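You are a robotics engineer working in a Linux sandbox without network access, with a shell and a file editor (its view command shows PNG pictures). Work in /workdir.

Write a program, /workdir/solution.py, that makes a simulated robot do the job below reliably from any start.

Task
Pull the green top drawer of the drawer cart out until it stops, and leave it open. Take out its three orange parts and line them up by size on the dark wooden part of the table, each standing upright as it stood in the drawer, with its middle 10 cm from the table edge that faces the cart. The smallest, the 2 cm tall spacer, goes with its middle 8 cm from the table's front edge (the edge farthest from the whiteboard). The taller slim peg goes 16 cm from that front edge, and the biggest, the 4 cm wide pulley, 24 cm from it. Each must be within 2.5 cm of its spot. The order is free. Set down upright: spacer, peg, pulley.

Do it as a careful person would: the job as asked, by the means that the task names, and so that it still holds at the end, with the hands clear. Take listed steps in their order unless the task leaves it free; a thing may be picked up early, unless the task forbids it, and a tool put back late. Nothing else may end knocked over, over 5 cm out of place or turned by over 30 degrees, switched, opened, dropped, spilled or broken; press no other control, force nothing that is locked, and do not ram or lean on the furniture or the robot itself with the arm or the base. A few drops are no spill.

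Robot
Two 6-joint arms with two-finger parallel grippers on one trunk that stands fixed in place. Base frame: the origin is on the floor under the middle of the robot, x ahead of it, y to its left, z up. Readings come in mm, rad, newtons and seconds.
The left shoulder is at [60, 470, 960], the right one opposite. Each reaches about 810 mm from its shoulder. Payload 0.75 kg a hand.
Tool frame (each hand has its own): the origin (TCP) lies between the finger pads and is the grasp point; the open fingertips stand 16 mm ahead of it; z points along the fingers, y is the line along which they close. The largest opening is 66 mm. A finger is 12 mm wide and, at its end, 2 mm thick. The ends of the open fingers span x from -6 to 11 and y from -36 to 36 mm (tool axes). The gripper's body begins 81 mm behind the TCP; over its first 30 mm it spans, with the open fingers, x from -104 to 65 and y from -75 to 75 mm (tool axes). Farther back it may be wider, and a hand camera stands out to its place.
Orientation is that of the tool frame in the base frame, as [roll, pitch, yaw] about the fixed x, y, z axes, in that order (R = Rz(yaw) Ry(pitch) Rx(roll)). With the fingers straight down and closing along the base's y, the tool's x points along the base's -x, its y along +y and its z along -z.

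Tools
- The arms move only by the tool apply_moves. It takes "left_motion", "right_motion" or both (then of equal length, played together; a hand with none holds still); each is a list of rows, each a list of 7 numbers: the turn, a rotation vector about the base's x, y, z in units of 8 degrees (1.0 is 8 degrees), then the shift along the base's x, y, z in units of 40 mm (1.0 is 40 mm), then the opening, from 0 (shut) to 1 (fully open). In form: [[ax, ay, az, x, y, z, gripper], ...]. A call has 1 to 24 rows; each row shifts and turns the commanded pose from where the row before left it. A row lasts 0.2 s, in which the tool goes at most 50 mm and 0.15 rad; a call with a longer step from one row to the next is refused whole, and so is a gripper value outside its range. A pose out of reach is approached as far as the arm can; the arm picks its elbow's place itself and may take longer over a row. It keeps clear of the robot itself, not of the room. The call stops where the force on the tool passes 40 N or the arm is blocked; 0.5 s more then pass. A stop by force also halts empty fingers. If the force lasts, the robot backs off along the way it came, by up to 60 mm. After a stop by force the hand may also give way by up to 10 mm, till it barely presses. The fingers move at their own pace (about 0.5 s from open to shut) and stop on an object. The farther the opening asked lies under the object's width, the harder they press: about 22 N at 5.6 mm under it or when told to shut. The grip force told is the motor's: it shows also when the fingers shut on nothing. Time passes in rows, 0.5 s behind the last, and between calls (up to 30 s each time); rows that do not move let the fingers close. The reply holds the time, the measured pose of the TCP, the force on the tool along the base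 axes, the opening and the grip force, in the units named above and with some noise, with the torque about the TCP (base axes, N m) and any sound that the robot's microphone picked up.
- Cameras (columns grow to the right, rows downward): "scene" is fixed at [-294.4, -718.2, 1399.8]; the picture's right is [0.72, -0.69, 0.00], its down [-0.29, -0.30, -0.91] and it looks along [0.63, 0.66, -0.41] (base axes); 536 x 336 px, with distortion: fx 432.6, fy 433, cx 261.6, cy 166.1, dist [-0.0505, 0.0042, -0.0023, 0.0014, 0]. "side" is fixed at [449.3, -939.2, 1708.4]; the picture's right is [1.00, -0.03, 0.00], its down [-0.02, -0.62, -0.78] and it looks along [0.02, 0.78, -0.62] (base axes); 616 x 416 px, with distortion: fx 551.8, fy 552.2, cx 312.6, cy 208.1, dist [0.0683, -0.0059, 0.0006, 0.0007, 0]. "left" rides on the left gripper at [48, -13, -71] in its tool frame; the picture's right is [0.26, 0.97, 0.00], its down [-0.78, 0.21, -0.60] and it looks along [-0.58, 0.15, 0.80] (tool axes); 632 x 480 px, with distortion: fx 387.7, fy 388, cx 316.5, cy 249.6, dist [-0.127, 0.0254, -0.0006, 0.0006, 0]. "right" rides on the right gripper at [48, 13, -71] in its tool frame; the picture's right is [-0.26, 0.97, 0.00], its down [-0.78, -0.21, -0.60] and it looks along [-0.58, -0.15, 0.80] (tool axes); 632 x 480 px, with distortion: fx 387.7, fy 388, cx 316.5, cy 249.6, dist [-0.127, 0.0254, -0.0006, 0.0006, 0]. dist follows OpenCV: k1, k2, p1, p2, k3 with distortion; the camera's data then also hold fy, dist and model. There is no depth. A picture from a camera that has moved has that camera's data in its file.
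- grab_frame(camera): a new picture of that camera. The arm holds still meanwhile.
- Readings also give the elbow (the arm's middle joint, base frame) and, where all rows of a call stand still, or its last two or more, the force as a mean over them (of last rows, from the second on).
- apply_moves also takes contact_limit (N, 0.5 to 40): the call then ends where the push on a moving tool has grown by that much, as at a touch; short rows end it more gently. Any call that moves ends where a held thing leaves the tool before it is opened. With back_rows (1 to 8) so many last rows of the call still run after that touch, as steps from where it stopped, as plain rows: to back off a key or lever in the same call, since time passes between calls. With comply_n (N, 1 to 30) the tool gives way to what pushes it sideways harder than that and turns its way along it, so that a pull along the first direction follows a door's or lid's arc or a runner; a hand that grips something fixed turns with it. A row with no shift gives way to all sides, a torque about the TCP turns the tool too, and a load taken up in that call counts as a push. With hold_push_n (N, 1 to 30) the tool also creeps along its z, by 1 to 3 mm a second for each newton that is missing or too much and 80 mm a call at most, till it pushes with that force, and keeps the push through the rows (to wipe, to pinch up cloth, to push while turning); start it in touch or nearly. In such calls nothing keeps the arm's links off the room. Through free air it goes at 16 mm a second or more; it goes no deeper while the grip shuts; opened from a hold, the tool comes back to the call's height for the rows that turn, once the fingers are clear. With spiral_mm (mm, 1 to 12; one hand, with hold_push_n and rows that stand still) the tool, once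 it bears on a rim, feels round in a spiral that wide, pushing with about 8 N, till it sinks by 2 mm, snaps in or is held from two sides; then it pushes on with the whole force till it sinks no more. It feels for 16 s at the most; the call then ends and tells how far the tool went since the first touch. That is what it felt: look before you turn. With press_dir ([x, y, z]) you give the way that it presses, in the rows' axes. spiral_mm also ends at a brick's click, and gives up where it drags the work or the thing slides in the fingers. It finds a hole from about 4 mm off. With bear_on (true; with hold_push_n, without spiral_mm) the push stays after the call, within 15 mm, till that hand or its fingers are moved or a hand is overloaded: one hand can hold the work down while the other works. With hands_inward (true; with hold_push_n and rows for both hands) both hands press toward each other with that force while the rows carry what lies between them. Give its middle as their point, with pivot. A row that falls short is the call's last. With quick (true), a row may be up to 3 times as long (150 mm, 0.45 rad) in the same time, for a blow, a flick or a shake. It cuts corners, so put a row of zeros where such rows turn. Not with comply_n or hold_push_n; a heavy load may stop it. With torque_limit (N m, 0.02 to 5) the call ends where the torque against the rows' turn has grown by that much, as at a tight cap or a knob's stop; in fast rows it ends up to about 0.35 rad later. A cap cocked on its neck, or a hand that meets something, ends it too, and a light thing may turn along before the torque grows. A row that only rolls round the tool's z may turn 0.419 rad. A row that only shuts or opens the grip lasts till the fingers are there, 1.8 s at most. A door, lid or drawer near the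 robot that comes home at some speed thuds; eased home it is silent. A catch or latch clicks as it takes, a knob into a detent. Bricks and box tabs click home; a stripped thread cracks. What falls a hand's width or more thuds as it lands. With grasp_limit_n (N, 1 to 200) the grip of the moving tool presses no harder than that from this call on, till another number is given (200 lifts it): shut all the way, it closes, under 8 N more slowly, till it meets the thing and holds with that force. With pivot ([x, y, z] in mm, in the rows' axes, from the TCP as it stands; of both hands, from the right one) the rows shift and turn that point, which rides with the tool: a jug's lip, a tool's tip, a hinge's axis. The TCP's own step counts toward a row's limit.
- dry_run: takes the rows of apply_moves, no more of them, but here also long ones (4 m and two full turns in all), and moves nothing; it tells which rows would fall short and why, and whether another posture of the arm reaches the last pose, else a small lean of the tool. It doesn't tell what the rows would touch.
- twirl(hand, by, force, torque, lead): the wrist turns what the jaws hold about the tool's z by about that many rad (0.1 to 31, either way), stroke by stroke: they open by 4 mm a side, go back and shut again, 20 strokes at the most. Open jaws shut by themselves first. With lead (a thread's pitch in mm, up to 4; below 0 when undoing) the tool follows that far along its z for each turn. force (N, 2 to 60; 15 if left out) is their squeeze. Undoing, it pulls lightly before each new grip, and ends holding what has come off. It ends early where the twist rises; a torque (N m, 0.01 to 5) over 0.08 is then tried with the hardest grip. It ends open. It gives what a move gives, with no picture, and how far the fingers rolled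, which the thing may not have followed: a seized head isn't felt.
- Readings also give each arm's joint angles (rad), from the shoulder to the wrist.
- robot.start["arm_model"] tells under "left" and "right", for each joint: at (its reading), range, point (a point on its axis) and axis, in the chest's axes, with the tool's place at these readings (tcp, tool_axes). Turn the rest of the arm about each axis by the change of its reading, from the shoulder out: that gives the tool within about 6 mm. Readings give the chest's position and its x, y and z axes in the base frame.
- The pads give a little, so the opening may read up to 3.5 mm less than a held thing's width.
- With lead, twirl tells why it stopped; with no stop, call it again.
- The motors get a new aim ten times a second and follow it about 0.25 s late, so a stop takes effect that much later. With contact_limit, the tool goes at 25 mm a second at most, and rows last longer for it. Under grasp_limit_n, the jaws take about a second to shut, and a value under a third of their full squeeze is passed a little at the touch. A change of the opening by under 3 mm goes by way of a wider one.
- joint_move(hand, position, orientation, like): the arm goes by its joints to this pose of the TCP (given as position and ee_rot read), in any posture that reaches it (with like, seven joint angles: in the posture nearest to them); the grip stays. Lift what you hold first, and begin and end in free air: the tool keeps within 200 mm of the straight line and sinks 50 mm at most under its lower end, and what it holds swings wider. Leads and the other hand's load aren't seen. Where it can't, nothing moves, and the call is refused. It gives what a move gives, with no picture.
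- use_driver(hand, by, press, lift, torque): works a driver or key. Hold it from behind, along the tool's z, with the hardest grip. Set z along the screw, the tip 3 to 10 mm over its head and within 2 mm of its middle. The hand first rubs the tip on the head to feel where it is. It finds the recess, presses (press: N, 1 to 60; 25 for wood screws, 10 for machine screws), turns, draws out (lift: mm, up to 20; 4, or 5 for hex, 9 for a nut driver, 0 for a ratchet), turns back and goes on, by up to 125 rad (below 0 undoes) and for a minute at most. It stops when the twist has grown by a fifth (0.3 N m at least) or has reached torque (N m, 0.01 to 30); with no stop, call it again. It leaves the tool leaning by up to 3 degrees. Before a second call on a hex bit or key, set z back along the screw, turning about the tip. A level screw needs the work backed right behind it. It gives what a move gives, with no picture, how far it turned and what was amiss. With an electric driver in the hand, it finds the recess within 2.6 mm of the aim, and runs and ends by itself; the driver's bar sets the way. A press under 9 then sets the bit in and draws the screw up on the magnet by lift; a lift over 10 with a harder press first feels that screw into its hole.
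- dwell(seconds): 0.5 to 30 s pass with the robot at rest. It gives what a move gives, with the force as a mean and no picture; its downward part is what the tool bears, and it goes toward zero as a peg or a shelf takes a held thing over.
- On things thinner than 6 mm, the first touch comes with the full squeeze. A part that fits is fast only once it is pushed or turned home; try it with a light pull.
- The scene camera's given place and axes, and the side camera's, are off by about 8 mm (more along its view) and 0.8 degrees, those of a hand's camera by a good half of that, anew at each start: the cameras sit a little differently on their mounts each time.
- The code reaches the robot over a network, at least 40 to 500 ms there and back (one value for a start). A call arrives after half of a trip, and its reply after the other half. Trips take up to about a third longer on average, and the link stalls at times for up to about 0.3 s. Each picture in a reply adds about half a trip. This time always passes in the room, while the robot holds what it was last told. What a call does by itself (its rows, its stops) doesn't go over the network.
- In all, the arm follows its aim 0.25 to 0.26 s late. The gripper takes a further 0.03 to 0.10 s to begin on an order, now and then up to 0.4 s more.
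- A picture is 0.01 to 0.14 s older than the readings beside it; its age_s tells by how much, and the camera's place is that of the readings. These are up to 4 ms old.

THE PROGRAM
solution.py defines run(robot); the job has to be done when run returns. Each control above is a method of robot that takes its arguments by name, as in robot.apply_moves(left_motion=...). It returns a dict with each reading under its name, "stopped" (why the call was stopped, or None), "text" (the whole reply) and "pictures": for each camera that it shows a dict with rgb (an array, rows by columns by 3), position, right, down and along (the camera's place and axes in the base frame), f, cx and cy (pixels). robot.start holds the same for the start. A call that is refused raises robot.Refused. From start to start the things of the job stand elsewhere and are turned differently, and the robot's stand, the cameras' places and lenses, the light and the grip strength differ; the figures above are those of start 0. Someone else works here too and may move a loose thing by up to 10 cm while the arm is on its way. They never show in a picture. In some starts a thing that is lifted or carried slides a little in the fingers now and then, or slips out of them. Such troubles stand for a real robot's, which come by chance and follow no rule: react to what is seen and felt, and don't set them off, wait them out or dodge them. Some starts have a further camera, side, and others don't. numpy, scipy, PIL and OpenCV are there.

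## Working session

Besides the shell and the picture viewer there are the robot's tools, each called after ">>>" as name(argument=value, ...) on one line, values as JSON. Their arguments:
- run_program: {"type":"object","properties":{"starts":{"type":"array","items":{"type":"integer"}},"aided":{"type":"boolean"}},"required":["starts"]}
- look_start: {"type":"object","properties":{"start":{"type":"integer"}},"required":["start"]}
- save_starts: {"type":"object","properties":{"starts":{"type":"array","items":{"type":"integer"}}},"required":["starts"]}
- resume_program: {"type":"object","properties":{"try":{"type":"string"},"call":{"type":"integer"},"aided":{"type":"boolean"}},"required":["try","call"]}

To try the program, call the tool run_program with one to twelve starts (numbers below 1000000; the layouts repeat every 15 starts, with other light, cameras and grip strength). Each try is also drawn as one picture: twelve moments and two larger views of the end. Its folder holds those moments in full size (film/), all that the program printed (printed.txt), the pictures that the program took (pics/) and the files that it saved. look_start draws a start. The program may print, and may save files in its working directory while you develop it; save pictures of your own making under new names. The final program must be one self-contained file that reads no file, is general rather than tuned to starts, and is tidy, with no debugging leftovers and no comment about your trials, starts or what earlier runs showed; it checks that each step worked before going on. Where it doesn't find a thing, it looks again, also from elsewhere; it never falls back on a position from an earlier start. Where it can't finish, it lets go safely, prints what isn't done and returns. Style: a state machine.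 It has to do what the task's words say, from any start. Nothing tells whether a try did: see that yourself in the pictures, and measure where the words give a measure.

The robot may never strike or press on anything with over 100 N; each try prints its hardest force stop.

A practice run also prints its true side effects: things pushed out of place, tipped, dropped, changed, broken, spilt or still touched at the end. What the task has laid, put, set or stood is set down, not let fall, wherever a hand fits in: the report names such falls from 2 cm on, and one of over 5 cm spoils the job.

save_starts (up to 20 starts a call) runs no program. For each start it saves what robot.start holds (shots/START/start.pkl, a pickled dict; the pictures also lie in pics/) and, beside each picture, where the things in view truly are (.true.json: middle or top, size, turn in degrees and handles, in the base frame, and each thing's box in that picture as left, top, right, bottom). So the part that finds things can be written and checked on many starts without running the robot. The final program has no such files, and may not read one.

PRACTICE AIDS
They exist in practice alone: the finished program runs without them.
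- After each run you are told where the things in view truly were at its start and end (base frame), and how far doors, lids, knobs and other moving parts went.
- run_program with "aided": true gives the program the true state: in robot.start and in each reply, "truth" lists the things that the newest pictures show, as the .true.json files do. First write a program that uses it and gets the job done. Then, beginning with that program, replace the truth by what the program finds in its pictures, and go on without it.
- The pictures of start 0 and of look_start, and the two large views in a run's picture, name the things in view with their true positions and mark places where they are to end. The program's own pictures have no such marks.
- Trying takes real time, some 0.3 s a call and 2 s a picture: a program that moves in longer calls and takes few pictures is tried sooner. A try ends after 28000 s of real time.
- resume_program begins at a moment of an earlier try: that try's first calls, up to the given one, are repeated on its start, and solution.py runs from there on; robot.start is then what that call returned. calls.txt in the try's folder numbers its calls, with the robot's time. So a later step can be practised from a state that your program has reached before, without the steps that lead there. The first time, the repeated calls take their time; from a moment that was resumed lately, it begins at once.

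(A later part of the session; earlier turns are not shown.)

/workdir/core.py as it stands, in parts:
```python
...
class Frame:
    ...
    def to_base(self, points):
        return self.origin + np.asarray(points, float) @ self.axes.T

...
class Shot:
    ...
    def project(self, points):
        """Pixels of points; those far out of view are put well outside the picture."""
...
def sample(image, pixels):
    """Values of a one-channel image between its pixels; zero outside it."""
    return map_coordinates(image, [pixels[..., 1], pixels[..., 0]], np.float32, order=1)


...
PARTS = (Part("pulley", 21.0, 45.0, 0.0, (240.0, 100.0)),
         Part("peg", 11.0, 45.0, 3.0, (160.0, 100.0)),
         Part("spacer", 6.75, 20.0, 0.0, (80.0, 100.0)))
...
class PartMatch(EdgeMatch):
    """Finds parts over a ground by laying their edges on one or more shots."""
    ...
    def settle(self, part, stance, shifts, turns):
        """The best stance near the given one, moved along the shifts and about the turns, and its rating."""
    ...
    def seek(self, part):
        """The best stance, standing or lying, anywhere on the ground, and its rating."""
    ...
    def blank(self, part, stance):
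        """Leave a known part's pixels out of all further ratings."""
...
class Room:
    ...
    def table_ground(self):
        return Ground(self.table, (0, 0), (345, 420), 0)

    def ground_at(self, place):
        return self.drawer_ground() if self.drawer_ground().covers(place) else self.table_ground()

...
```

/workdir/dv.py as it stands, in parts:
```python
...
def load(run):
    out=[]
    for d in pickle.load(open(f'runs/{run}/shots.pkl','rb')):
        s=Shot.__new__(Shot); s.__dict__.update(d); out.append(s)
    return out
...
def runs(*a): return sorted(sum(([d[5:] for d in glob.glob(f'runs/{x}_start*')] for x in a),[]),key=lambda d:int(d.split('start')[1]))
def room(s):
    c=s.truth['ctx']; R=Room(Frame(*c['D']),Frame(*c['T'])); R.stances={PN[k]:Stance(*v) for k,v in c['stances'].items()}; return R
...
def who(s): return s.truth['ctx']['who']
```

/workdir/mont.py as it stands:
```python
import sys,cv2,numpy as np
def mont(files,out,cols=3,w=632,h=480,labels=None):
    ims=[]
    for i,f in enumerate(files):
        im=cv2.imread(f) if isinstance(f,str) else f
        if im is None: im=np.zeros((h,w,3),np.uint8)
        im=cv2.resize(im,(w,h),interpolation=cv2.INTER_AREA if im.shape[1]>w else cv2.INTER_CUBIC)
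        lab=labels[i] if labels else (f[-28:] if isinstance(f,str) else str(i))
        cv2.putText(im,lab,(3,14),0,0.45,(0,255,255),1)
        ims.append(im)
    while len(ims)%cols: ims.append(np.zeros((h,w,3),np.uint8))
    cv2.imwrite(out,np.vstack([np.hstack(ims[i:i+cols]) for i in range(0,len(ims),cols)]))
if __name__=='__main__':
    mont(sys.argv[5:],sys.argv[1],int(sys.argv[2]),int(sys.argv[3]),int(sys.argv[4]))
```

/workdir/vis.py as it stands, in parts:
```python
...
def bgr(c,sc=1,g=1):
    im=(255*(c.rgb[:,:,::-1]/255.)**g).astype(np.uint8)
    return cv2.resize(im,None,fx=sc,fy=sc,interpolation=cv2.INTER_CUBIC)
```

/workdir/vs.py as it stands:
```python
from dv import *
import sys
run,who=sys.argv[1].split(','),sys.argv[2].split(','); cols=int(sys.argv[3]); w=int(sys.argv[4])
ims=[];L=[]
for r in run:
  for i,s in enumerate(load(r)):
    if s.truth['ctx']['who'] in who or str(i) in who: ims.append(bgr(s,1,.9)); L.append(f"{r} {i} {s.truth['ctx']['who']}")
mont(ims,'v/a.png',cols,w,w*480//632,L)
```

>>> run_program(starts=[1,2,3,8,9,10], aided=true)

```text
start 1: the program ran to its end; ended at 529 s after 285 calls; force stops 0; side effects: none; picture: runs/014_start1/film.png
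truly, at the start (base frame, mm): green cart drawer middle [815.0, -250.0, 800.0], slid to 26.0 (shut 0.0, open 260.0); long printed spacer middle [689.0, -151.0, 797.0], turned -131.0 degrees; work table top [763.0, 540.0, 740.0], turned -90.0 degrees; solid printed peg middle [722.0, -297.0, 809.0], turned 37.0 degrees; heat shrink pack middle [717.0, -290.0, 872.0], turned -90.0 degrees; voltage converter board middle [657.0, 126.0, 748.0], turned 118.0 degrees; sticky note block middle [653.0, -175.0, 727.0], turned -82.0 degrees; bus adapter board middle [662.0, 180.0, 746.0], turned -29.0 degrees
truly, at the end (base frame, mm): green cart drawer middle [581.0, -250.0, 800.0], slid to 259.9 (shut 0.0, open 260.0); long printed spacer middle [357.0, 30.0, 750.0], turned -170.0 degrees; work table top [763.0, 540.0, 740.0], turned -90.0 degrees; solid printed peg middle [435.0, 31.0, 762.0], turned 161.0 degrees; printed pulley middle [515.0, 29.0, 762.0], turned 63.0 degrees; printed mount block middle [550.0, 520.0, 748.0], turned -87.0 degrees; heat shrink pack middle [717.0, -290.0, 872.0], turned -90.0 degrees; signal wire middle [594.0, 334.0, 741.0]; signal wire middle [596.0, 336.0, 741.0]; printed mount block middle [550.0, 585.0, 748.0], turned -95.0 degrees
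truly, parts that move: green cart drawer slides from 0 (shut) to 260 (open) mm: 26 at the start, 26 to 260 on the way, 259.9 at the end; upper maroon cart drawer slides from 0 (shut) to 260 (open) mm: 112 at the start, 112 to 112 on the way, 112 at the end; lower maroon cart drawer slides from 0 (shut) to 260 (open) mm: 60 at the start, 60 to 60 on the way, 60 at the end; block three brass insert slides from 0 (shut) to 4 (open) mm: 0 at the start, 0 to 0 on the way, 0 at the end; block two brass insert slides from 0 (shut) to 4 (open) mm: 0 at the start, 0 to 0 on the way, 0 at the end; orange cart drawer slides from 0 (shut) to 260 (open) mm: 0 at the start, 0 to 0 on the way, 0 at the end; yellow cart drawer slides from 0 (shut) to 260 (open) mm: 0 at the start, 0 to 0 on the way, 0 at the end
staged drop: pulley drawer
CARRY: the pulley has left the fingers
Done.

start 2: the program ran to its end; ended at 637 s after 343 calls; force stops 0; side effects: pulley tipped; picture: runs/014_start2/film.png
truly, at the start (base frame, mm): green cart drawer middle [815.0, -250.0, 800.0], slid to 26.0 (shut 0.0, open 260.0); long printed spacer middle [722.0, -180.0, 797.0], turned 43.0 degrees; work table top [762.0, 540.0, 740.0], turned -90.0 degrees; solid printed peg middle [723.0, -313.0, 809.0], turned 0.0 degrees; heat shrink pack middle [717.0, -290.0, 872.0], turned -90.0 degrees; voltage converter board middle [657.0, 126.0, 748.0], turned 118.0 degrees; sticky note block middle [653.0, -175.0, 727.0], turned -82.0 degrees; bus adapter board middle [662.0, 180.0, 746.0], turned -29.0 degrees
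truly, at the end (base frame, mm): green cart drawer middle [581.0, -250.0, 800.0], slid to 260.0 (shut 0.0, open 260.0); long printed spacer middle [357.0, 33.0, 750.0], turned 3.0 degrees; work table top [762.0, 540.0, 740.0], turned -90.0 degrees; solid printed peg middle [437.0, 31.0, 762.0], turned 126.0 degrees; printed pulley middle [516.0, 30.0, 762.0], turned 65.0 degrees; printed mount block middle [550.0, 520.0, 748.0], turned -87.0 degrees; heat shrink pack middle [717.0, -290.0, 872.0], turned -90.0 degrees; block two brass insert middle [550.0, 585.0, 757.0], slid to 0.0 (shut 0.0, open 4.0); signal wire middle [594.0, 334.0, 741.0]; signal wire middle [596.0, 336.0, 741.0]; printed mount block middle [550.0, 585.0, 748.0], turned -95.0 degrees
truly, parts that move: green cart drawer slides from 0 (shut) to 260 (open) mm: 26 at the start, 26 to 260 on the way, 260 at the end; block two brass insert slides from 0 (shut) to 4 (open) mm: 0 at the start, 0 to 0 on the way, 0 at the end; upper maroon cart drawer slides from 0 (shut) to 260 (open) mm: 112 at the start, 112 to 112 on the way, 112 at the end; lower maroon cart drawer slides from 0 (shut) to 260 (open) mm: 60 at the start, 60 to 60 on the way, 60 at the end; block three brass insert slides from 0 (shut) to 4 (open) mm: 0 at the start, 0 to 0 on the way, 0 at the end; orange cart drawer slides from 0 (shut) to 260 (open) mm: 0 at the start, 0 to 0 on the way, 0 at the end; yellow cart drawer slides from 0 (shut) to 260 (open) mm: 0 at the start, 0 to 0 on the way, 0 at the end
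staged drop: pulley table
CARRY: the pulley has left the fingers
Done.

start 3: the program ran to its end; ended at 651 s after 375 calls; force stops 1, the hardest at 40 N; side effects: none; picture: runs/014_start3/film.png
truly, at the start (base frame, mm): green cart drawer middle [815.0, -250.0, 800.0], slid to 26.0 (shut 0.0, open 260.0); long printed spacer middle [694.0, -163.0, 797.0], turned 83.0 degrees; work table top [763.0, 540.0, 740.0], turned -90.0 degrees; solid printed peg middle [753.0, -339.0, 809.0], turned 27.0 degrees; heat shrink pack middle [717.0, -290.0, 872.0], turned -90.0 degrees; sticky note block middle [653.0, -175.0, 727.0], turned -82.0 degrees
truly, at the end (base frame, mm): green cart drawer middle [581.0, -250.0, 800.0], slid to 260.0 (shut 0.0, open 260.0); long printed spacer middle [357.0, 33.0, 750.0], turned 26.0 degrees; work table top [763.0, 540.0, 740.0], turned -90.0 degrees; solid printed peg middle [435.0, 30.0, 762.0], turned 9.0 degrees; printed pulley middle [516.0, 32.0, 762.0], turned 121.0 degrees; printed mount block middle [550.0, 520.0, 748.0], turned -87.0 degrees; heat shrink pack middle [717.0, -290.0, 872.0], turned -90.0 degrees; signal wire middle [594.0, 334.0, 741.0]; signal wire middle [596.0, 336.0, 741.0]; printed mount block middle [550.0, 585.0, 748.0], turned -95.0 degrees
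truly, parts that move: green cart drawer slides from 0 (shut) to 260 (open) mm: 26 at the start, 26 to 260 on the way, 260 at the end; upper maroon cart drawer slides from 0 (shut) to 260 (open) mm: 112 at the start, 112 to 112 on the way, 112 at the end; lower maroon cart drawer slides from 0 (shut) to 260 (open) mm: 60 at the start, 60 to 60 on the way, 60 at the end; block three brass insert slides from 0 (shut) to 4 (open) mm: 0 at the start, 0 to 0 on the way, 0 at the end; orange cart drawer slides from 0 (shut) to 260 (open) mm: 0 at the start, 0 to 0 on the way, 0 at the end; yellow cart drawer slides from 0 (shut) to 260 (open) mm: 0 at the start, 0 to 0 on the way, 0 at the end
staged drop: peg drawer
CARRY: the peg has left the fingers
Done.

start 8: the program ran to its end; ended at 880 s after 430 calls; force stops 2, the hardest at 40 N; side effects: none; picture: runs/014_start8/film.png
truly, at the start (base frame, mm): green cart drawer middle [815.0, -300.0, 800.0], slid to 26.0 (shut 0.0, open 260.0); long printed spacer middle [700.0, -217.0, 797.0], turned -99.0 degrees; work table top [763.0, 490.0, 740.0], turned -90.0 degrees; solid printed peg middle [694.0, -286.0, 809.0], turned 18.0 degrees; printed pulley middle [763.0, -229.0, 809.0], turned -8.0 degrees; voltage converter board middle [657.0, 76.0, 748.0], turned 118.0 degrees; bus adapter board middle [662.0, 130.0, 746.0], turned -29.0 degrees; bus adapter board middle [661.0, 180.0, 746.0], turned 164.0 degrees; signal wire middle [594.0, 284.0, 741.0]; heat shrink pack middle [717.0, -340.0, 872.0], turned -90.0 degrees; signal wire middle [596.0, 286.0, 741.0]
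truly, at the end (base frame, mm): green cart drawer middle [581.0, -300.0, 800.0], slid to 260.0 (shut 0.0, open 260.0); long printed spacer middle [325.0, -64.0, 750.0], turned 120.0 degrees; work table top [763.0, 490.0, 740.0], turned -90.0 degrees; solid printed peg middle [438.0, -19.0, 762.0], turned -163.0 degrees; printed pulley middle [516.0, -20.0, 762.0], turned -47.0 degrees; printed mount block middle [550.0, 470.0, 748.0], turned -87.0 degrees; printed mount block middle [550.0, 535.0, 748.0], turned -95.0 degrees; heat shrink pack middle [717.0, -340.0, 872.0], turned -90.0 degrees
truly, parts that move: green cart drawer slides from 0 (shut) to 260 (open) mm: 26 at the start, 26 to 260 on the way, 260 at the end; upper maroon cart drawer slides from 0 (shut) to 260 (open) mm: 112 at the start, 112 to 112 on the way, 112 at the end; lower maroon cart drawer slides from 0 (shut) to 260 (open) mm: 60 at the start, 60 to 60 on the way, 60 at the end; block three brass insert slides from 0 (shut) to 4 (open) mm: 0 at the start, 0 to 0 on the way, 0 at the end; orange cart drawer slides from 0 (shut) to 260 (open) mm: 0 at the start, 0 to 0 on the way, 0 at the end
staged drop: spacer table
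CARRY: the spacer has left the fingers
TAKE: the spacer is not where it is expected
CARRY: the arm was stopped: stopped in row 4 (right hand): the force on the tool passed its limit at 40 N (the readings are from after the stop); the commanded pose is now the measured one
CARRY: the arm was stopped: stopped in row 6 (right hand): the force on the tool passed its limit at 40 N (the readings are from after the stop); the commanded pose is now the measured one
SET_DOWN: the spacer is not where it is expected
CHOOSE: cannot find or reach the spacer
Not done: the spacer is not seen standing on its spot.

start 9: the program ran to its end; ended at 538 s after 272 calls; force stops 0; side effects: none; picture: runs/014_start9/film.png
truly, at the start (base frame, mm): green cart drawer middle [815.0, -300.0, 800.0], slid to 26.0 (shut 0.0, open 260.0); long printed spacer middle [735.0, -215.0, 797.0], turned -151.0 degrees; work table top [763.0, 490.0, 740.0], turned -90.0 degrees; solid printed peg middle [740.0, -288.0, 809.0], turned -132.0 degrees; printed pulley middle [798.0, -217.0, 809.0], turned -80.0 degrees; heat shrink pack middle [717.0, -340.0, 872.0], turned -90.0 degrees; voltage converter board middle [657.0, 76.0, 748.0], turned 118.0 degrees; sticky note block middle [653.0, -225.0, 727.0], turned -82.0 degrees; bus adapter board middle [662.0, 130.0, 746.0], turned -29.0 degrees; bus adapter board middle [661.0, 180.0, 746.0], turned 164.0 degrees; signal wire middle [594.0, 284.0, 741.0]; signal wire middle [596.0, 286.0, 741.0]
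truly, at the end (base frame, mm): green cart drawer middle [581.0, -300.0, 800.0], slid to 260.0 (shut 0.0, open 260.0); long printed spacer middle [356.0, -19.0, 750.0], turned 131.0 degrees; work table top [763.0, 490.0, 740.0], turned -90.0 degrees; solid printed peg middle [432.0, -18.0, 762.0], turned -43.0 degrees; printed pulley middle [516.0, -20.0, 762.0], turned -133.0 degrees; printed mount block middle [550.0, 470.0, 748.0], turned -87.0 degrees; printed mount block middle [550.0, 535.0, 748.0], turned -95.0 degrees; heat shrink pack middle [717.0, -340.0, 872.0], turned -90.0 degrees
truly, parts that move: green cart drawer slides from 0 (shut) to 260 (open) mm: 26 at the start, 26 to 260 on the way, 260 at the end; upper maroon cart drawer slides from 0 (shut) to 260 (open) mm: 112 at the start, 112 to 112 on the way, 112 at the end; lower maroon cart drawer slides from 0 (shut) to 260 (open) mm: 60 at the start, 60 to 60 on the way, 60 at the end; block three brass insert slides from 0 (shut) to 4 (open) mm: 0 at the start, 0 to 0 on the way, 0 at the end; orange cart drawer slides from 0 (shut) to 260 (open) mm: 0 at the start, 0 to 0 on the way, 0 at the end
staged drop: peg table
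CARRY: the peg has left the fingers
Done.

start 10: the program ran to its end; ended at 577 s after 306 calls; force stops 0; side effects: none; picture: runs/014_start10/film.png
truly, at the start (base frame, mm): green cart drawer middle [815.0, -200.0, 800.0], slid to 26.0 (shut 0.0, open 260.0); solid printed peg middle [762.0, -309.0, 809.0], turned -82.0 degrees; heat shrink pack middle [717.0, -240.0, 872.0], turned -90.0 degrees; sticky note block middle [653.0, -125.0, 727.0], turned -82.0 degrees; upper maroon cart drawer middle [729.0, -200.0, 715.0], slid to 112.0 (shut 0.0, open 260.0); sanding sheet pack middle [825.0, -155.0, 879.0], turned 180.0 degrees
truly, at the end (base frame, mm): green cart drawer middle [581.0, -200.0, 800.0], slid to 260.0 (shut 0.0, open 260.0); long printed spacer middle [355.0, 80.0, 750.0], turned -41.0 degrees; work table top [763.0, 590.0, 740.0], turned -90.0 degrees; solid printed peg middle [432.0, 77.0, 762.0], turned 45.0 degrees; printed pulley middle [515.0, 80.0, 762.0], turned 148.0 degrees; heat shrink pack middle [717.0, -240.0, 872.0], turned -90.0 degrees; signal wire middle [594.0, 384.0, 741.0]; printed mount block middle [550.0, 570.0, 748.0], turned -87.0 degrees; signal wire middle [596.0, 386.0, 741.0]
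truly, parts that move: green cart drawer slides from 0 (shut) to 260 (open) mm: 26 at the start, 26 to 260 on the way, 260 at the end; upper maroon cart drawer slides from 0 (shut) to 260 (open) mm: 112 at the start, 112 to 112 on the way, 112 at the end; lower maroon cart drawer slides from 0 (shut) to 260 (open) mm: 60 at the start, 60 to 60 on the way, 60 at the end; orange cart drawer slides from 0 (shut) to 260 (open) mm: 0 at the start, 0 to 0 on the way, 0 at the end; yellow cart drawer slides from 0 (shut) to 260 (open) mm: 0 at the start, 0 to 0 on the way, 0 at the end; block three brass insert slides from 0 (shut) to 4 (open) mm: 0 at the start, 0 to 0 on the way, 0 at the end
staged drop: spacer drawer
CARRY: the spacer has left the fingers
CHOOSE: cannot find or reach the spacer
Done.
```

```bash
cd /workdir && for s in 1 2 3 8 9 10; do echo "== $s"; sed -n '/DROPPED/,$p' runs/014_start$s/spy.txt | grep -E "TRUE|DROPPED|^# grasp|^[A-Z_]+:|passed its|inhand" | grep -E "$(grep DROPPED runs/014_start$s/spy.txt | cut -d' ' -f3)|passed" | cut -c1-150 | sed 's/^# //; s/  */ /g' | head -30; done; grep "passed its" runs/014_start3/spy.txt | cut -c1-200;  cat v/ltable.txt | cut -c1-120
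```

```text
== 1
DROPPED pulley drawer
CARRY: the pulley has left the fingers
TRUE pulley [570.0, -237.0, 808.0] 90 shot 20
grasp pulley c48.8 h131 l12 o62 [ 578.9 -243.2 815.3]
TRUE pulley [320.0, -63.0, 772.0] 2 shot 24
inhand pulley [ 2.3 -0. 0.1] > [ 3.7 -0. -0.7] tilt [-0. 0. -0.] 0
TRUE pulley [326.0, -15.0, 762.0] 0 shot 25
grasp pulley c4.0 h105 l30 o62 [339. -19.7 769. ]
TRUE pulley [493.0, 15.0, 795.0] 2 shot 30
inhand pulley [3.1 0. 2.8] > [ 8.1 -0. 10.2] tilt [ 0. 0. -0.] 0
TRUE pulley [515.0, 29.0, 762.0] 0 shot 31
== 2
DROPPED pulley table
CARRY: the pulley has left the fingers
TRUE pulley [454.0, 56.0, 761.0] 90 shot 20
grasp pulley c88.1 h44 l30 o65 [458. 61.3 764.8]
TRUE pulley [322.0, -19.0, 812.0] 91 shot 27
inhand pulley [2.8 0. 2.6] > [ 1.2 -0. 3.8] tilt [-0. 0. -0.] 0
TRUE pulley [323.0, -16.0, 761.0] 90 shot 28
grasp pulley c47.5 h-90 l12 o62 [327.5 -13.8 764.8]
TRUE pulley [315.0, -70.0, 772.0] 179 shot 33
inhand pulley [3.3 0. 2.3] > [ 2.3 -0. -1.3] tilt [0. 0. 0.] 0
TRUE pulley [324.0, -16.0, 762.0] 180 shot 34
grasp pulley c4.1 h105 l30 o62 [328.6 -11.8 766.9]
TRUE pulley [498.0, 11.0, 806.0] 180 shot 39
inhand pulley [ 2.7 -0. 3.1] > [2.3 0. 3.9] tilt [ 0. 0. -0.] 0
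TRUE pulley [516.0, 30.0, 762.0] 180 shot 40
== 3
DROPPED peg drawer
CARRY: the peg has left the fingers
TRUE peg [445.0, -218.0, 798.0] 90 shot 26
grasp peg c111.9 h167 l30 o57 [ 441.3 -199.2 804.6]
TRUE peg [325.0, -17.0, 799.0] 91 shot 42
inhand peg [ 1.4 -0. 11.4] > [ 0.4 -0. 11.4] tilt [-0. 0. -0.] 0
TRUE peg [329.0, -13.0, 751.0] 90 shot 43
grasp peg c53.9 h-91 l12 o42 [311.3 1.3 753.8]
TRUE peg [318.0, -66.0, 771.0] 1 shot 48
inhand peg [ 4.6 -0. 8.3] > [2.2 0. 9.3] tilt [0. 0. 0.] 0
TRUE peg [324.0, -16.0, 762.0] 0 shot 49
grasp peg c3.6 h105 l22 o42 [307.4 0.6 759.6]
TRUE peg [417.0, 19.0, 807.0] 0 shot 54
inhand peg [3.4 0. 3.1] > [2. 0. 3.1] tilt [ 0. 0. -0.] 0
TRUE peg [435.0, 30.0, 762.0] 0 shot 55
== 8
DROPPED spacer table
CARRY: the spacer has left the fingers
TRUE spacer [286.0, -42.0, 747.0] 90 shot 32
grasp spacer c89.2 h-173 l-0 o34 [273.8 -36.1 757.8]
TRUE spacer [322.0, 24.0, 793.0] 88 shot 39
inhand spacer [ 1.3 0. 12.4] > [-5.1 0. 16.8] tilt [-0. -0. 0.] 0
TRUE spacer [317.0, 34.0, 747.0] 90 shot 40
grasp spacer c15.0 h-45 l12 o34 [306.7 39.5 759.2]
TRUE spacer [358.0, 103.0, 747.0] 90 shot 44
TAKE: the spacer is not where it is expected
grasp spacer c89.1 h42 l22 o40 [346.5 111.7 759.3]
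304 615.9 go<_travel<carry 15r [-23.3 -42.8 -4.1] p[355.9, 107.9, 898.2] F[-13.8, -32.8, -3.0] o19.0/32.0 q[ 66.2 57.2 30.7 -11.3 73.4 14.4] ['s
CARRY: the arm was stopped: stopped in row 4 (right hand): the force on the tool passed its limit at 40 N (the readings are from after the stop); the 
308 627.6 go<_travel<carry 15r [-21.8 -39. -0.8] p[349.0, 96.9, 888.3] F[-8.8, -19.4, -2.2] o19.0/33.3 q[66. 56.6 32.8 -9.9 75.4 -3.9] ['stopped i
CARRY: the arm was stopped: stopped in row 6 (right hand): the force on the tool passed its limit at 40 N (the readings are from after the stop); the 
TRUE spacer [319.0, 29.0, 799.0] 91 shot 52
inhand spacer [ 6.9 -0. 11.9] > [7.5 0. 8.3] tilt [ 0. 0. -0.] 0
TRUE spacer [318.0, 32.0, 747.0] 90 shot 53
grasp spacer c69.1 h-78 l-0 o34 [307.4 36.3 757.3]
TRUE spacer [337.0, -72.0, 760.0] 169 shot 58
inhand spacer [ 1.2 -0. 12.8] > [ 1.2 0. 11.4] tilt [ 0. -0. -0.] 0
TRUE spacer [347.0, -40.0, 747.0] 90 shot 59
SET_DOWN: the spacer is not where it is expected
grasp spacer c55.9 h66 l-15 o34 [338.1 -29.6 757.8]
TRUE spacer [317.0, -118.0, 772.0] 5 shot 67
inhand spacer [-0.9 0. 11.4] > [-3.7 -0. 6.6] tilt [-0. 0. 0.] 0
TRUE spacer [325.0, -64.0, 750.0] 0 shot 68
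CHOOSE: cannot find or reach the spacer
== 9
DROPPED peg table
CARRY: the peg has left the fingers
TRUE peg [410.0, -14.0, 751.0] 90 shot 26
grasp peg c8.3 h-156 l-30 o42 [403.5 -13.7 753.2]
TRUE peg [395.0, -15.0, 793.0] 5 shot 33
inhand peg [-3.9 0. 9.9] > [-3.5 0. 14.1] tilt [ 0. 0. -0.] 0
TRUE peg [432.0, -18.0, 762.0] 0 shot 34
== 10
DROPPED spacer drawer
CARRY: the spacer has left the fingers
TRUE spacer [463.0, -180.0, 794.0] 90 shot 32
grasp spacer NONE
CHOOSE: cannot find or reach the spacer
grasp spacer c14.1 h-167 l22 o34 [ 457.6 -175.5 804.9]
TRUE spacer [339.0, 37.0, 771.0] 5 shot 45
inhand spacer [ 7. 0. 14.8] > [ 5.4 0. 16.4] tilt [ 0. -0. 0.] 0
TRUE spacer [355.0, 80.0, 750.0] 0 shot 46
92 140.9 tug<pull<g 8r [12.   0.5  0. ]  p[411.5, -233.1, 847.9] F[2.3, 2.1, -0.6] o26.9/32.5 q[ 43.6  14.7 121.6 -48.8  28.1 -16.5] ['stopped in row 1 (right hand): the force on the tool passed its l
0 815,-250 pulley [253. 113.] 67 takes2 gap8 143s CHOOSE: cannot find or reach the pulley / Not done: the pulley is not 
9 815,-250 peg [244. 158.] 31 takes2 gap8 95s CHOOSE: cannot find or reach the pulley and the  / Not done: the pulley is
12 815,-200 spacer [280.  50.] -90 takes1 gap6 85s CHOOSE: cannot find or reach the pulley and the  / Not done: the pull
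13 815,-300 spacer [253. 149.] 49 takes1 gap8 53s CHOOSE: cannot find or reach the pulley and the  / Not done: the pulle
22 815,-200 peg [244. 152.] 5 takes2 gap8 202s CHOOSE: cannot find or reach the pulley and the  / Not done: the pulley i
25 clean
```

```bash
cd /workdir && cat > cr.py <<'E'
from dv import *
# crops round a part's believed place: cr.py name size run:i,j run:i,j
name,half=sys.argv[1],float(sys.argv[2]); ims=[];L=[]
for a in sys.argv[3:]:
    r,ix=a.split(':'); S=load(r)
    for i in map(int,ix.split(',')):
        s=S[i]; R=room(s); t=s.truth[TN[name]]; c=np.array(s.truth['green cart drawer']['centre'])
        P=R.drawer.to_base(np.array(t['centre'])-[c[0]-159,c[1],852]); uv=s.project(P); k=half*s.focal/np.linalg.norm(P-s.place)
        M=np.array([[2*k/240,0,uv[0]-k],[0,2*k/240,uv[1]-k]]); ims.append(cv2.warpAffine(bgr(s,1,.8),M,(240,240),flags=cv2.INTER_CUBIC|cv2.WARP_INVERSE_MAP)); L.append(f"{r[9:]} {i} {who(s)[:9]} t{t.get('tilt')}")
mont(ims,'v/a.png',6,240,240,L)
E
python3 cr.py pulley 42 014_start2:17,18,23,24,25,26,27,28,29,32,34,36 014_start1:20,21,22,23,24,25
```

```text
(no output)
```

View /workdir/v/a.png

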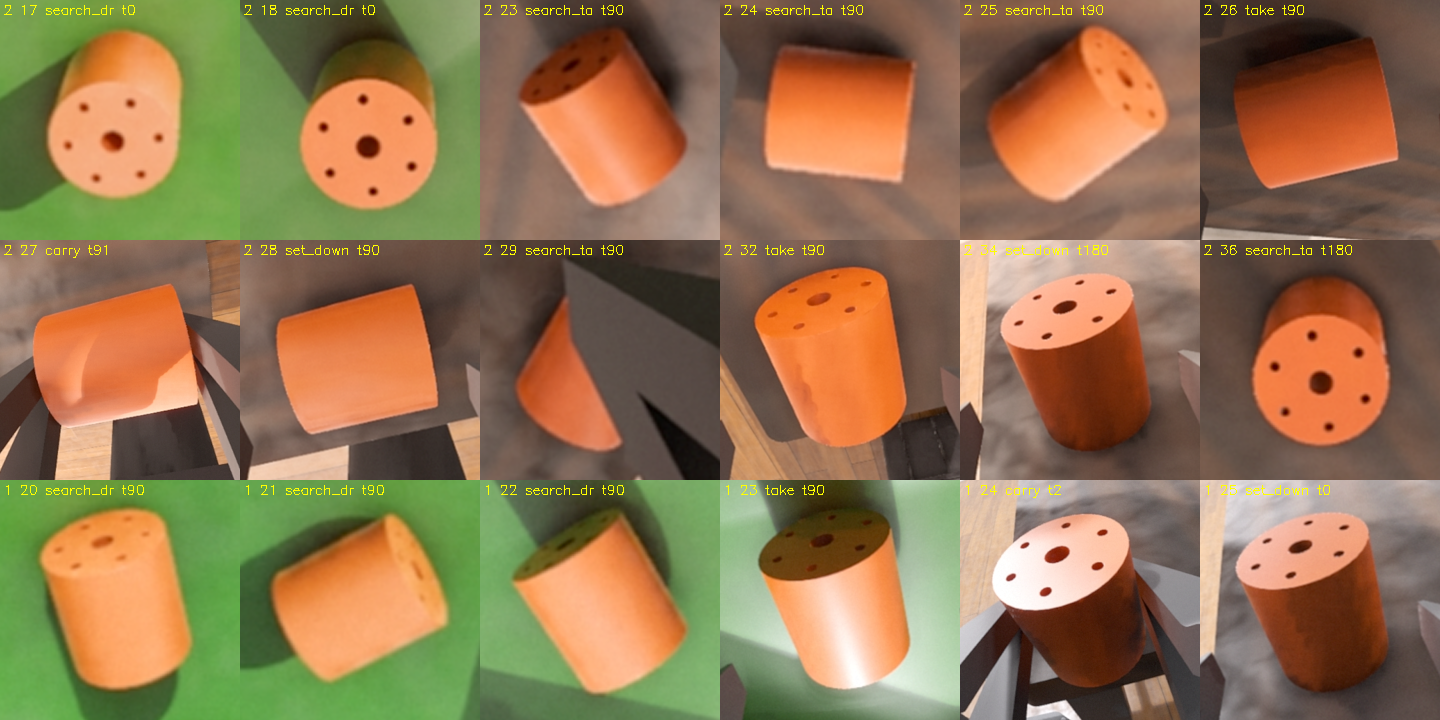

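```bash
cd /workdir && tail -60 runs/014_start8/spy.txt | grep -E "^# (settle|->)" | cut -c1-110; python3 vs.py 014_start8 72,73,74 3 450
```

```text
# -> CARRY tcp [337.9 -24.9 899.6]
# settle spacer [ 307.4 -110.5  771.3] [0.02, 0.1, 1.0] 0.94
# settle spacer [ 307.2 -112.1  770.4] [-0.02, -0.18, 0.98] 1.0
# -> SET_DOWN tcp [ 306.6 -117.9  770.2]
# settle spacer [315.2 -60.  749.3] [0.0, 0.0, 1.0] 1.12
# -> SEARCH_TABLE tcp [ 312.5 -109.5  902.1]
# settle pulley [505.8  -9.6 762.1] [0.0, 0.0, 1.0] 1.21
# settle pulley [511.8  -7.5 757. ] [-0.95, -0.3, 0.0] 0.78
# settle pulley [511.8  -7.5 757. ] [0.95, 0.3, 0.0] 0.78
# settle peg [427.4 -10.  762.5] [0.0, 0.0, 1.0] 1.11
# settle peg [435.1  -2.1 747.4] [-0.71, -0.71, 0.0] 0.76
# settle peg [436.9  -0.3 748. ] [0.71, 0.71, 0.0] 0.76
# settle spacer [316.9 -57.3 739.4] [0.0, 0.0, 1.0] 0.95
# settle spacer [319.  -56.1 740.6] [-0.93, -0.36, 0.0] 0.83
# settle spacer [319.  -56.1 740.6] [0.93, 0.36, 0.0] 0.83
# -> CHOOSE tcp [260.4 -33.9 919.1] D [ 417.7 -290.9  854.1] 0.67 T [ 266.7 -114.   738.6] 1.05
# -> REPORT tcp [ 329.9 -236.3 1062.9]
# -> END tcp [ 329.9 -236.3 1062.9]Traceback (most recent call last):
  File "/workdir/vs.py", line 8, in <module>
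    mont(ims,'v/a.png',cols,w,w*480//632,L)
    ~~~~^^^^^^^^^^^^^^^^^^^^^^^^^^^^^^^^^^^
  File "/workdir/mont.py", line 12, in mont
    cv2.imwrite(out,np.vstack([np.hstack(ims[i:i+cols]) for i in range(0,len(ims),cols)]))
                    ~~~~~~~~~^^^^^^^^^^^^^^^^^^^^^^^^^^^^^^^^^^^^^^^^^^^^^^^^^^^^^^^^^^^^
    return _nx.concatenate(arrs, 0, dtype=dtype, casting=casting)
           ~~~~~~~~~~~~~~~^^^^^^^^^^^^^^^^^^^^^^^^^^^^^^^^^^^^^^^
ValueError: need at least one array to concatenate
```

View /workdir/v/a.png

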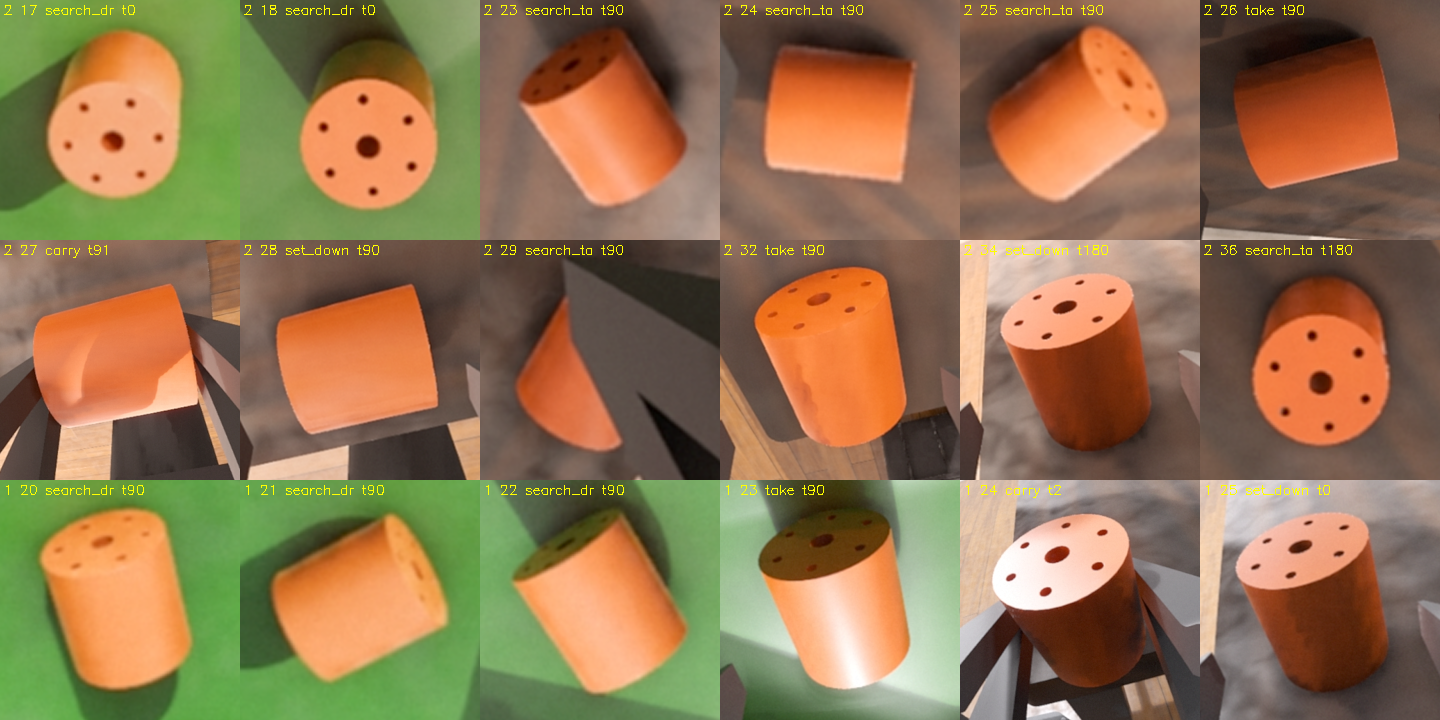

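```bash
cd /workdir && cat > ts2.py <<'E'
import os; os.environ['OMP_NUM_THREADS']='1'
from dv import *
import multiprocessing as mp
def one(r):
    S=load(r); ix=[i for i,s in enumerate(S) if who(s)=='search_table'][-3:]; sh=[S[i] for i in ix]; R=room(sh[0]); m=PartMatch(sh,R.table_ground()); o=r[4:]
    for p in PARTS:
        st,g=m.seek(p); o+=f' {g:.2f}/{2*(st.centre[2]-R.table.origin[2]-p.height/2):+.0f}'
        if p.name=='spacer':
            for s in sh:
                x,g=PartMatch([s],R.table_ground()).settle(p,R.stances[p],np.eye(3)[:2],[]); o+=f' | {(x.centre-R.stances[p].centre)[:2]} {g:.2f}'
        m.blank(p,st)
    return o
if __name__=='__main__':
    for o in mp.Pool().imap(one,runs(*sys.argv[1:])): print(o)
E
python3 ts2.py 010 013 014 | sed 's/  */ /g'; python3 -c "
from dv import *
for r in ('013_start25','013_start23','014_start8'):
  for s in load(r)[-3:]: print(np.degrees(s.joints))"
```

```text
start1 1.17/+2 1.09/+2 1.25/+1 | [0.4 0.6] 1.22 | [0.6 0.6] 1.23 | [0. 0.4] 1.20
start2 1.13/+1 1.05/+1 1.22/+0 | [0.4 0.2] 1.22 | [0.4 0.4] 1.21 | [ 0.4 -0.4] 1.13
start3 1.19/+0 1.08/-0 1.26/+0 | [0. 0.] 1.21 | [0. 0.4] 1.23 | [0. 0.] 1.23
start8 1.21/+1 1.11/+1 0.81/-11 | [0. 0.] 0.00 | [1. 0.] 0.93 | [-2.6 4.4] 0.88
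start9 1.18/-1 1.18/+0 1.28/+0 | [0. 1.] 1.25 | [0.4 1. ] 1.25 | [0.4 0.4] 1.22
start10 1.19/+0 1.05/+2 1.02/-1 | [0. 0.] 0.00 | [1. 1.6] 1.11 | [-1. 0.4] 0.90
start20 1.14/+1 1.09/+1 1.23/+0 | [0.6 0. ] 1.23 | [0. 0.4] 1.23 | [0. 0.4] 1.11
start21 1.21/-1 1.13/+1 1.27/+1 | [0. 0.6] 1.23 | [0. 0.4] 1.24 | [0. 0.4] 1.22
start22 1.14/-1 1.05/+1 1.21/+1 | [-0.4 1. ] 1.21 | [0. 1.] 1.17 | [0. 0.] 1.13
start23 1.20/+1 1.12/+1 1.19/-1 | [0.4 0. ] 1.16 | [0. 0.4] 1.24 | [-0.6 0. ] 1.06
start23 1.22/+1 1.12/+1 1.19/-1 | [ 0.4 -0.4] 1.18 | [0.4 0.4] 1.24 | [-0.6 0. ] 1.06
start24 1.21/-1 1.16/+0 1.22/+0 | [0.4 1. ] 1.22 | [0. 0.6] 1.24 | [-0.4 0.4] 1.10
start25 1.24/-1 1.07/+1 1.09/-2 | [ 1. -0.6] 1.13 | [-1. 1.] 1.11 | [-1.8 0.6] 0.97
start26 1.19/+1 1.07/+1 1.10/-1 | [ 1.6 -3.6] 1.15 | [ 0. -2.6] 1.11 | [ 0. -2.4] 0.95
start27 1.19/+0 1.09/+1 1.25/+2 | [-2. 1.] 1.22 | [-1. 1.] 1.21 | [-1. 0.4] 1.18
start28 1.18/+1 1.10/+1 1.22/+2 | [-0.4 1.4] 1.21 | [0.4 1. ] 1.18 | [0.6 0.4] 1.13
start29 1.20/+2 1.11/+2 1.17/+1 | [0.6 1. ] 1.18 | [0.4 1. ] 1.19 | [0. 0.6] 1.04
start30 1.24/+1 1.05/+1 1.10/-1 | [ 1. -1.] 1.11 | [ 0. -0.4] 1.12 | [-0.6 -0.6] 0.96
start31 1.18/+2 1.09/+1 1.24/+0 | [0.6 0.4] 1.23 | [0.4 0. ] 1.22 | [ 0.4 -0.4] 1.16
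start32 1.22/+0 1.14/+1 1.28/+0 | [0. 0.] 1.24 | [0.4 0. ] 1.25 | [ 0.4 -0.4] 1.23
start33 1.18/+1 1.09/+1 1.20/+0 | [-0.4 2.4] 1.20 | [-0.4 2.6] 1.16 | [-0.4 2. ] 1.12
start34 1.18/+0 1.04/+1 1.05/-2 | [ 1. -1.4] 1.10 | [0. 0.] 1.11 | [-0.6 -1. ] 0.88
[ 48.   32.   64.3  -2.4  71.3 -61.1]
[62.3 35.9 60.2 -3.  79.7  8. ]
[71.7 38.6 60.4 -3.7 66.4 68.1]
[ 40.6  19.2  86.3  -4.   62.4 -68.5]
[57.1 18.3 88.3 -5.5 68.4  3. ]
[68.  19.9 91.9 -4.9 53.7 64.2]
[ 37.6  20.2  85.   -2.5  63.  -61. ]
[54.5 18.1 89.1 -5.5 68.5 12.6]
[65.9 18.9 93.3 -5.  52.7 74.4]
```

```bash
cd /workdir && python3 -c "
from dv import *
ims=[];L=[]
for r in ('014_start8','013_start34'):
  sh=load(r)[-3:]; R=room(sh[0]); m=PartMatch(sh,R.table_ground())
  for s,o,f in zip(sh,m.orange,m.free):
    im=bgr(s,1,.9); im[f<.5]//=2
    cv2.drawContours(im,cv2.findContours((o*f>.5).astype(np.uint8),cv2.RETR_LIST,cv2.CHAIN_APPROX_NONE)[0],-1,(255,255,0),1); ims.append(im); L.append(r)
mont(ims,'v/a.png',3,480,365,L)"
```

```text
(no output)
```

View /workdir/v/a.png

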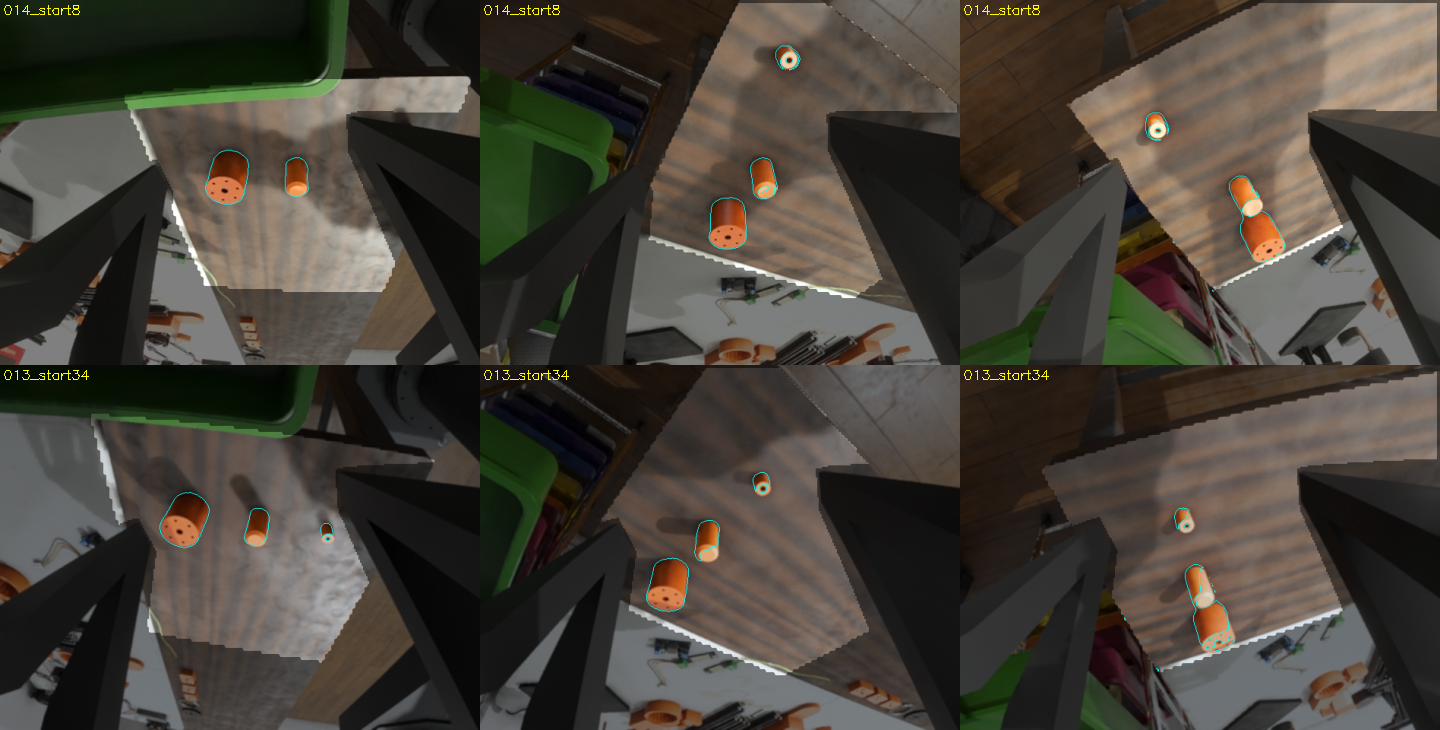

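```bash
cd /workdir && cat > tg.py <<'E'
import os; os.environ['OMP_NUM_THREADS']='1'
from dv import *
import multiprocessing as mp
def one(r):
    S=load(r); out=[]
    for i,s in enumerate(S):
        if who(s) not in('take','set_down','search_table','search_drawer'): continue
        R=room(s)
        for p,st in R.stances.items():
            if not st.standing: continue
            g=R.ground_at(st.centre)
            if who(s)[:6]=='search' and (g.frame is R.table)!=(who(s)=='search_table'): continue
            if who(s)[:6]!='search' and p.name!=s.truth['ctx']['part']: continue
            m=PartMatch([s],g); a=np.arange(12)*.52; uv=s.project(st.centre+np.c_[.62*p.radius*np.cos(a),.62*p.radius*np.sin(a),0*a+p.height/2])
            if sample(m.free[0],uv).mean()<.9: continue
            o=sample(m.orange[0].astype(np.float32),uv).mean()
            G=s.rgb[m.free[0]>.5]
            out.append((o,f"{r[9:]} {i} {who(s)} {p.name} {o:.2f} top{[int(np.median(sample(s.rgb[...,c],uv))) for c in range(3)]} g50{np.median(G,0).astype(int)} g90{np.percentile(G,90,axis=0).astype(int)}"))
    return out
if __name__=='__main__':
    A=sorted(sum(mp.Pool().map(one,runs(*sys.argv[1:])),[])); B=[a for a in A if a[0]<.5]; print(len(A),len(B))
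    for a in B[::max(len(B)//22,1)]: print(a[1])
E
python3 tg.py 010 013; cat ts.py
```

```text
359 48
26 27 set_down peg 0.00 top[254, 200, 153] g50[122  93  80] g90[181 160 153]
34 33 set_down spacer 0.00 top[206, 189, 165] g50[111  90  80] g90[155 144 141]
30 39 search_table spacer 0.00 top[254, 219, 158] g50[126 104  87] g90[157 129 111]
23 27 set_down peg 0.01 top[254, 207, 154] g50[157 135 120] g90[222 202 187]
23 27 set_down peg 0.03 top[254, 195, 133] g50[156 133 118] g90[222 197 186]
26 39 search_table peg 0.04 top[253, 226, 186] g50[138 113 100] g90[165 137 124]
34 39 search_table peg 0.05 top[210, 186, 156] g50[105  89  80] g90[125 107  98]
25 39 search_table spacer 0.06 top[249, 195, 149] g50[113  90  80] g90[141 114 103]
26 39 search_table spacer 0.08 top[254, 224, 182] g50[138 113 100] g90[165 137 124]
25 27 set_down peg 0.12 top[246, 168, 108] g50[97 71 59] g90[147 106  95]
25 37 search_table spacer 0.16 top[249, 193, 163] g50[117  98  88] g90[172 154 150]
34 37 search_table spacer 0.17 top[212, 171, 145] g50[94 83 75] g90[142 134 132]
20 33 set_down spacer 0.20 top[254, 171, 103] g50[114  86  69] g90[180 142 116]
29 39 search_table peg 0.22 top[253, 189, 119] g50[122  98  81] g90[167 138 118]
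23 23 search_drawer peg 0.25 top[255, 251, 215] g50[ 98 174  67] g90[128 206  93]
26 38 search_table peg 0.27 top[245, 168, 111] g50[102  83  73] g90[130 108  98]
29 33 set_down spacer 0.30 top[253, 181, 96] g50[117  94  79] g90[170 129 103]
25 38 search_table peg 0.34 top[252, 173, 110] g50[99 79 69] g90[128 102  91]
30 38 search_table spacer 0.37 top[254, 180, 109] g50[101  82  68] g90[135 109  94]
23 39 search_table spacer 0.39 top[248, 172, 115] g50[119  95  84] g90[169 142 129]
34 27 set_down peg 0.43 top[209, 142, 89] g50[80 63 55] g90[123 114 108]
26 39 search_table pulley 0.44 top[254, 181, 127] g50[138 113 100] g90[165 137 124]
26 38 search_table spacer 0.47 top[237, 169, 115] g50[102  83  73] g90[130 108  98]
29 28 search_drawer spacer 0.49 top[255, 241, 180] g50[ 92 179  57] g90[112 201  77]
from dv import *
import itertools
for r in runs(*sys.argv[1:]):
  o=r[9:]; S=load(r); true=[];false=[];marg=[];dz=[];look=[]
  for w,G in itertools.groupby(S,who):
    G=list(G); 
    if w.startswith('search'):
      for G in [G[i:i+3] for i in range(0,len(G),3)]:
        R=room(G[0]); g=R.table_ground() if w=='search_table' else R.drawer_ground(); M=PartMatch(G,g); res=[]
        f=M.settle; M.settle=lambda *a:(res.append(f(*a)),res[-1])[1]
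        for p in PARTS:
            res.clear(); st,q=M.seek(p); t=G[-1].truth[TN[p.name]]['centre']
            if (t[2]>780)==(w=='search_drawer'):
                true.append((round(q,2),w[7]+p.name[:3])); marg.append((round(res[0][1]-max(x[1] for x in res[1:]),2),w[7]+p.name[:3])); M.blank(p,st); dz.append(st.centre[2]-p.height/2-g.floor[0,2])
            else: false.append((round(q,2),w[7]+p.name[:3]))
    if w in('take','set_down'):
        s=G[0]; R=room(s if w=='take' else S[-1]); p=PN[s.truth['ctx']['part']]
        if p not in R.stances: continue
        st=R.stances[p]; M=PartMatch([s],R.ground_at(st.centre))
        for q,x in room(s).stances.items():
            if q is not p: M.blank(q,x)
        n,q=M.settle(p,st,np.eye(3)[:2],[]); look.append(f"{q:.2f}/{np.linalg.norm(n.centre-st.centre):.0f}")
  f=lambda x:f"{x[0]:.2f}{x[1]}"
  print(o,'true',f(min(true)),'false',f(max(false)),'margin',f(min(marg)),f'dz {min(dz):.1f} {max(dz):.1f}',*look)
```

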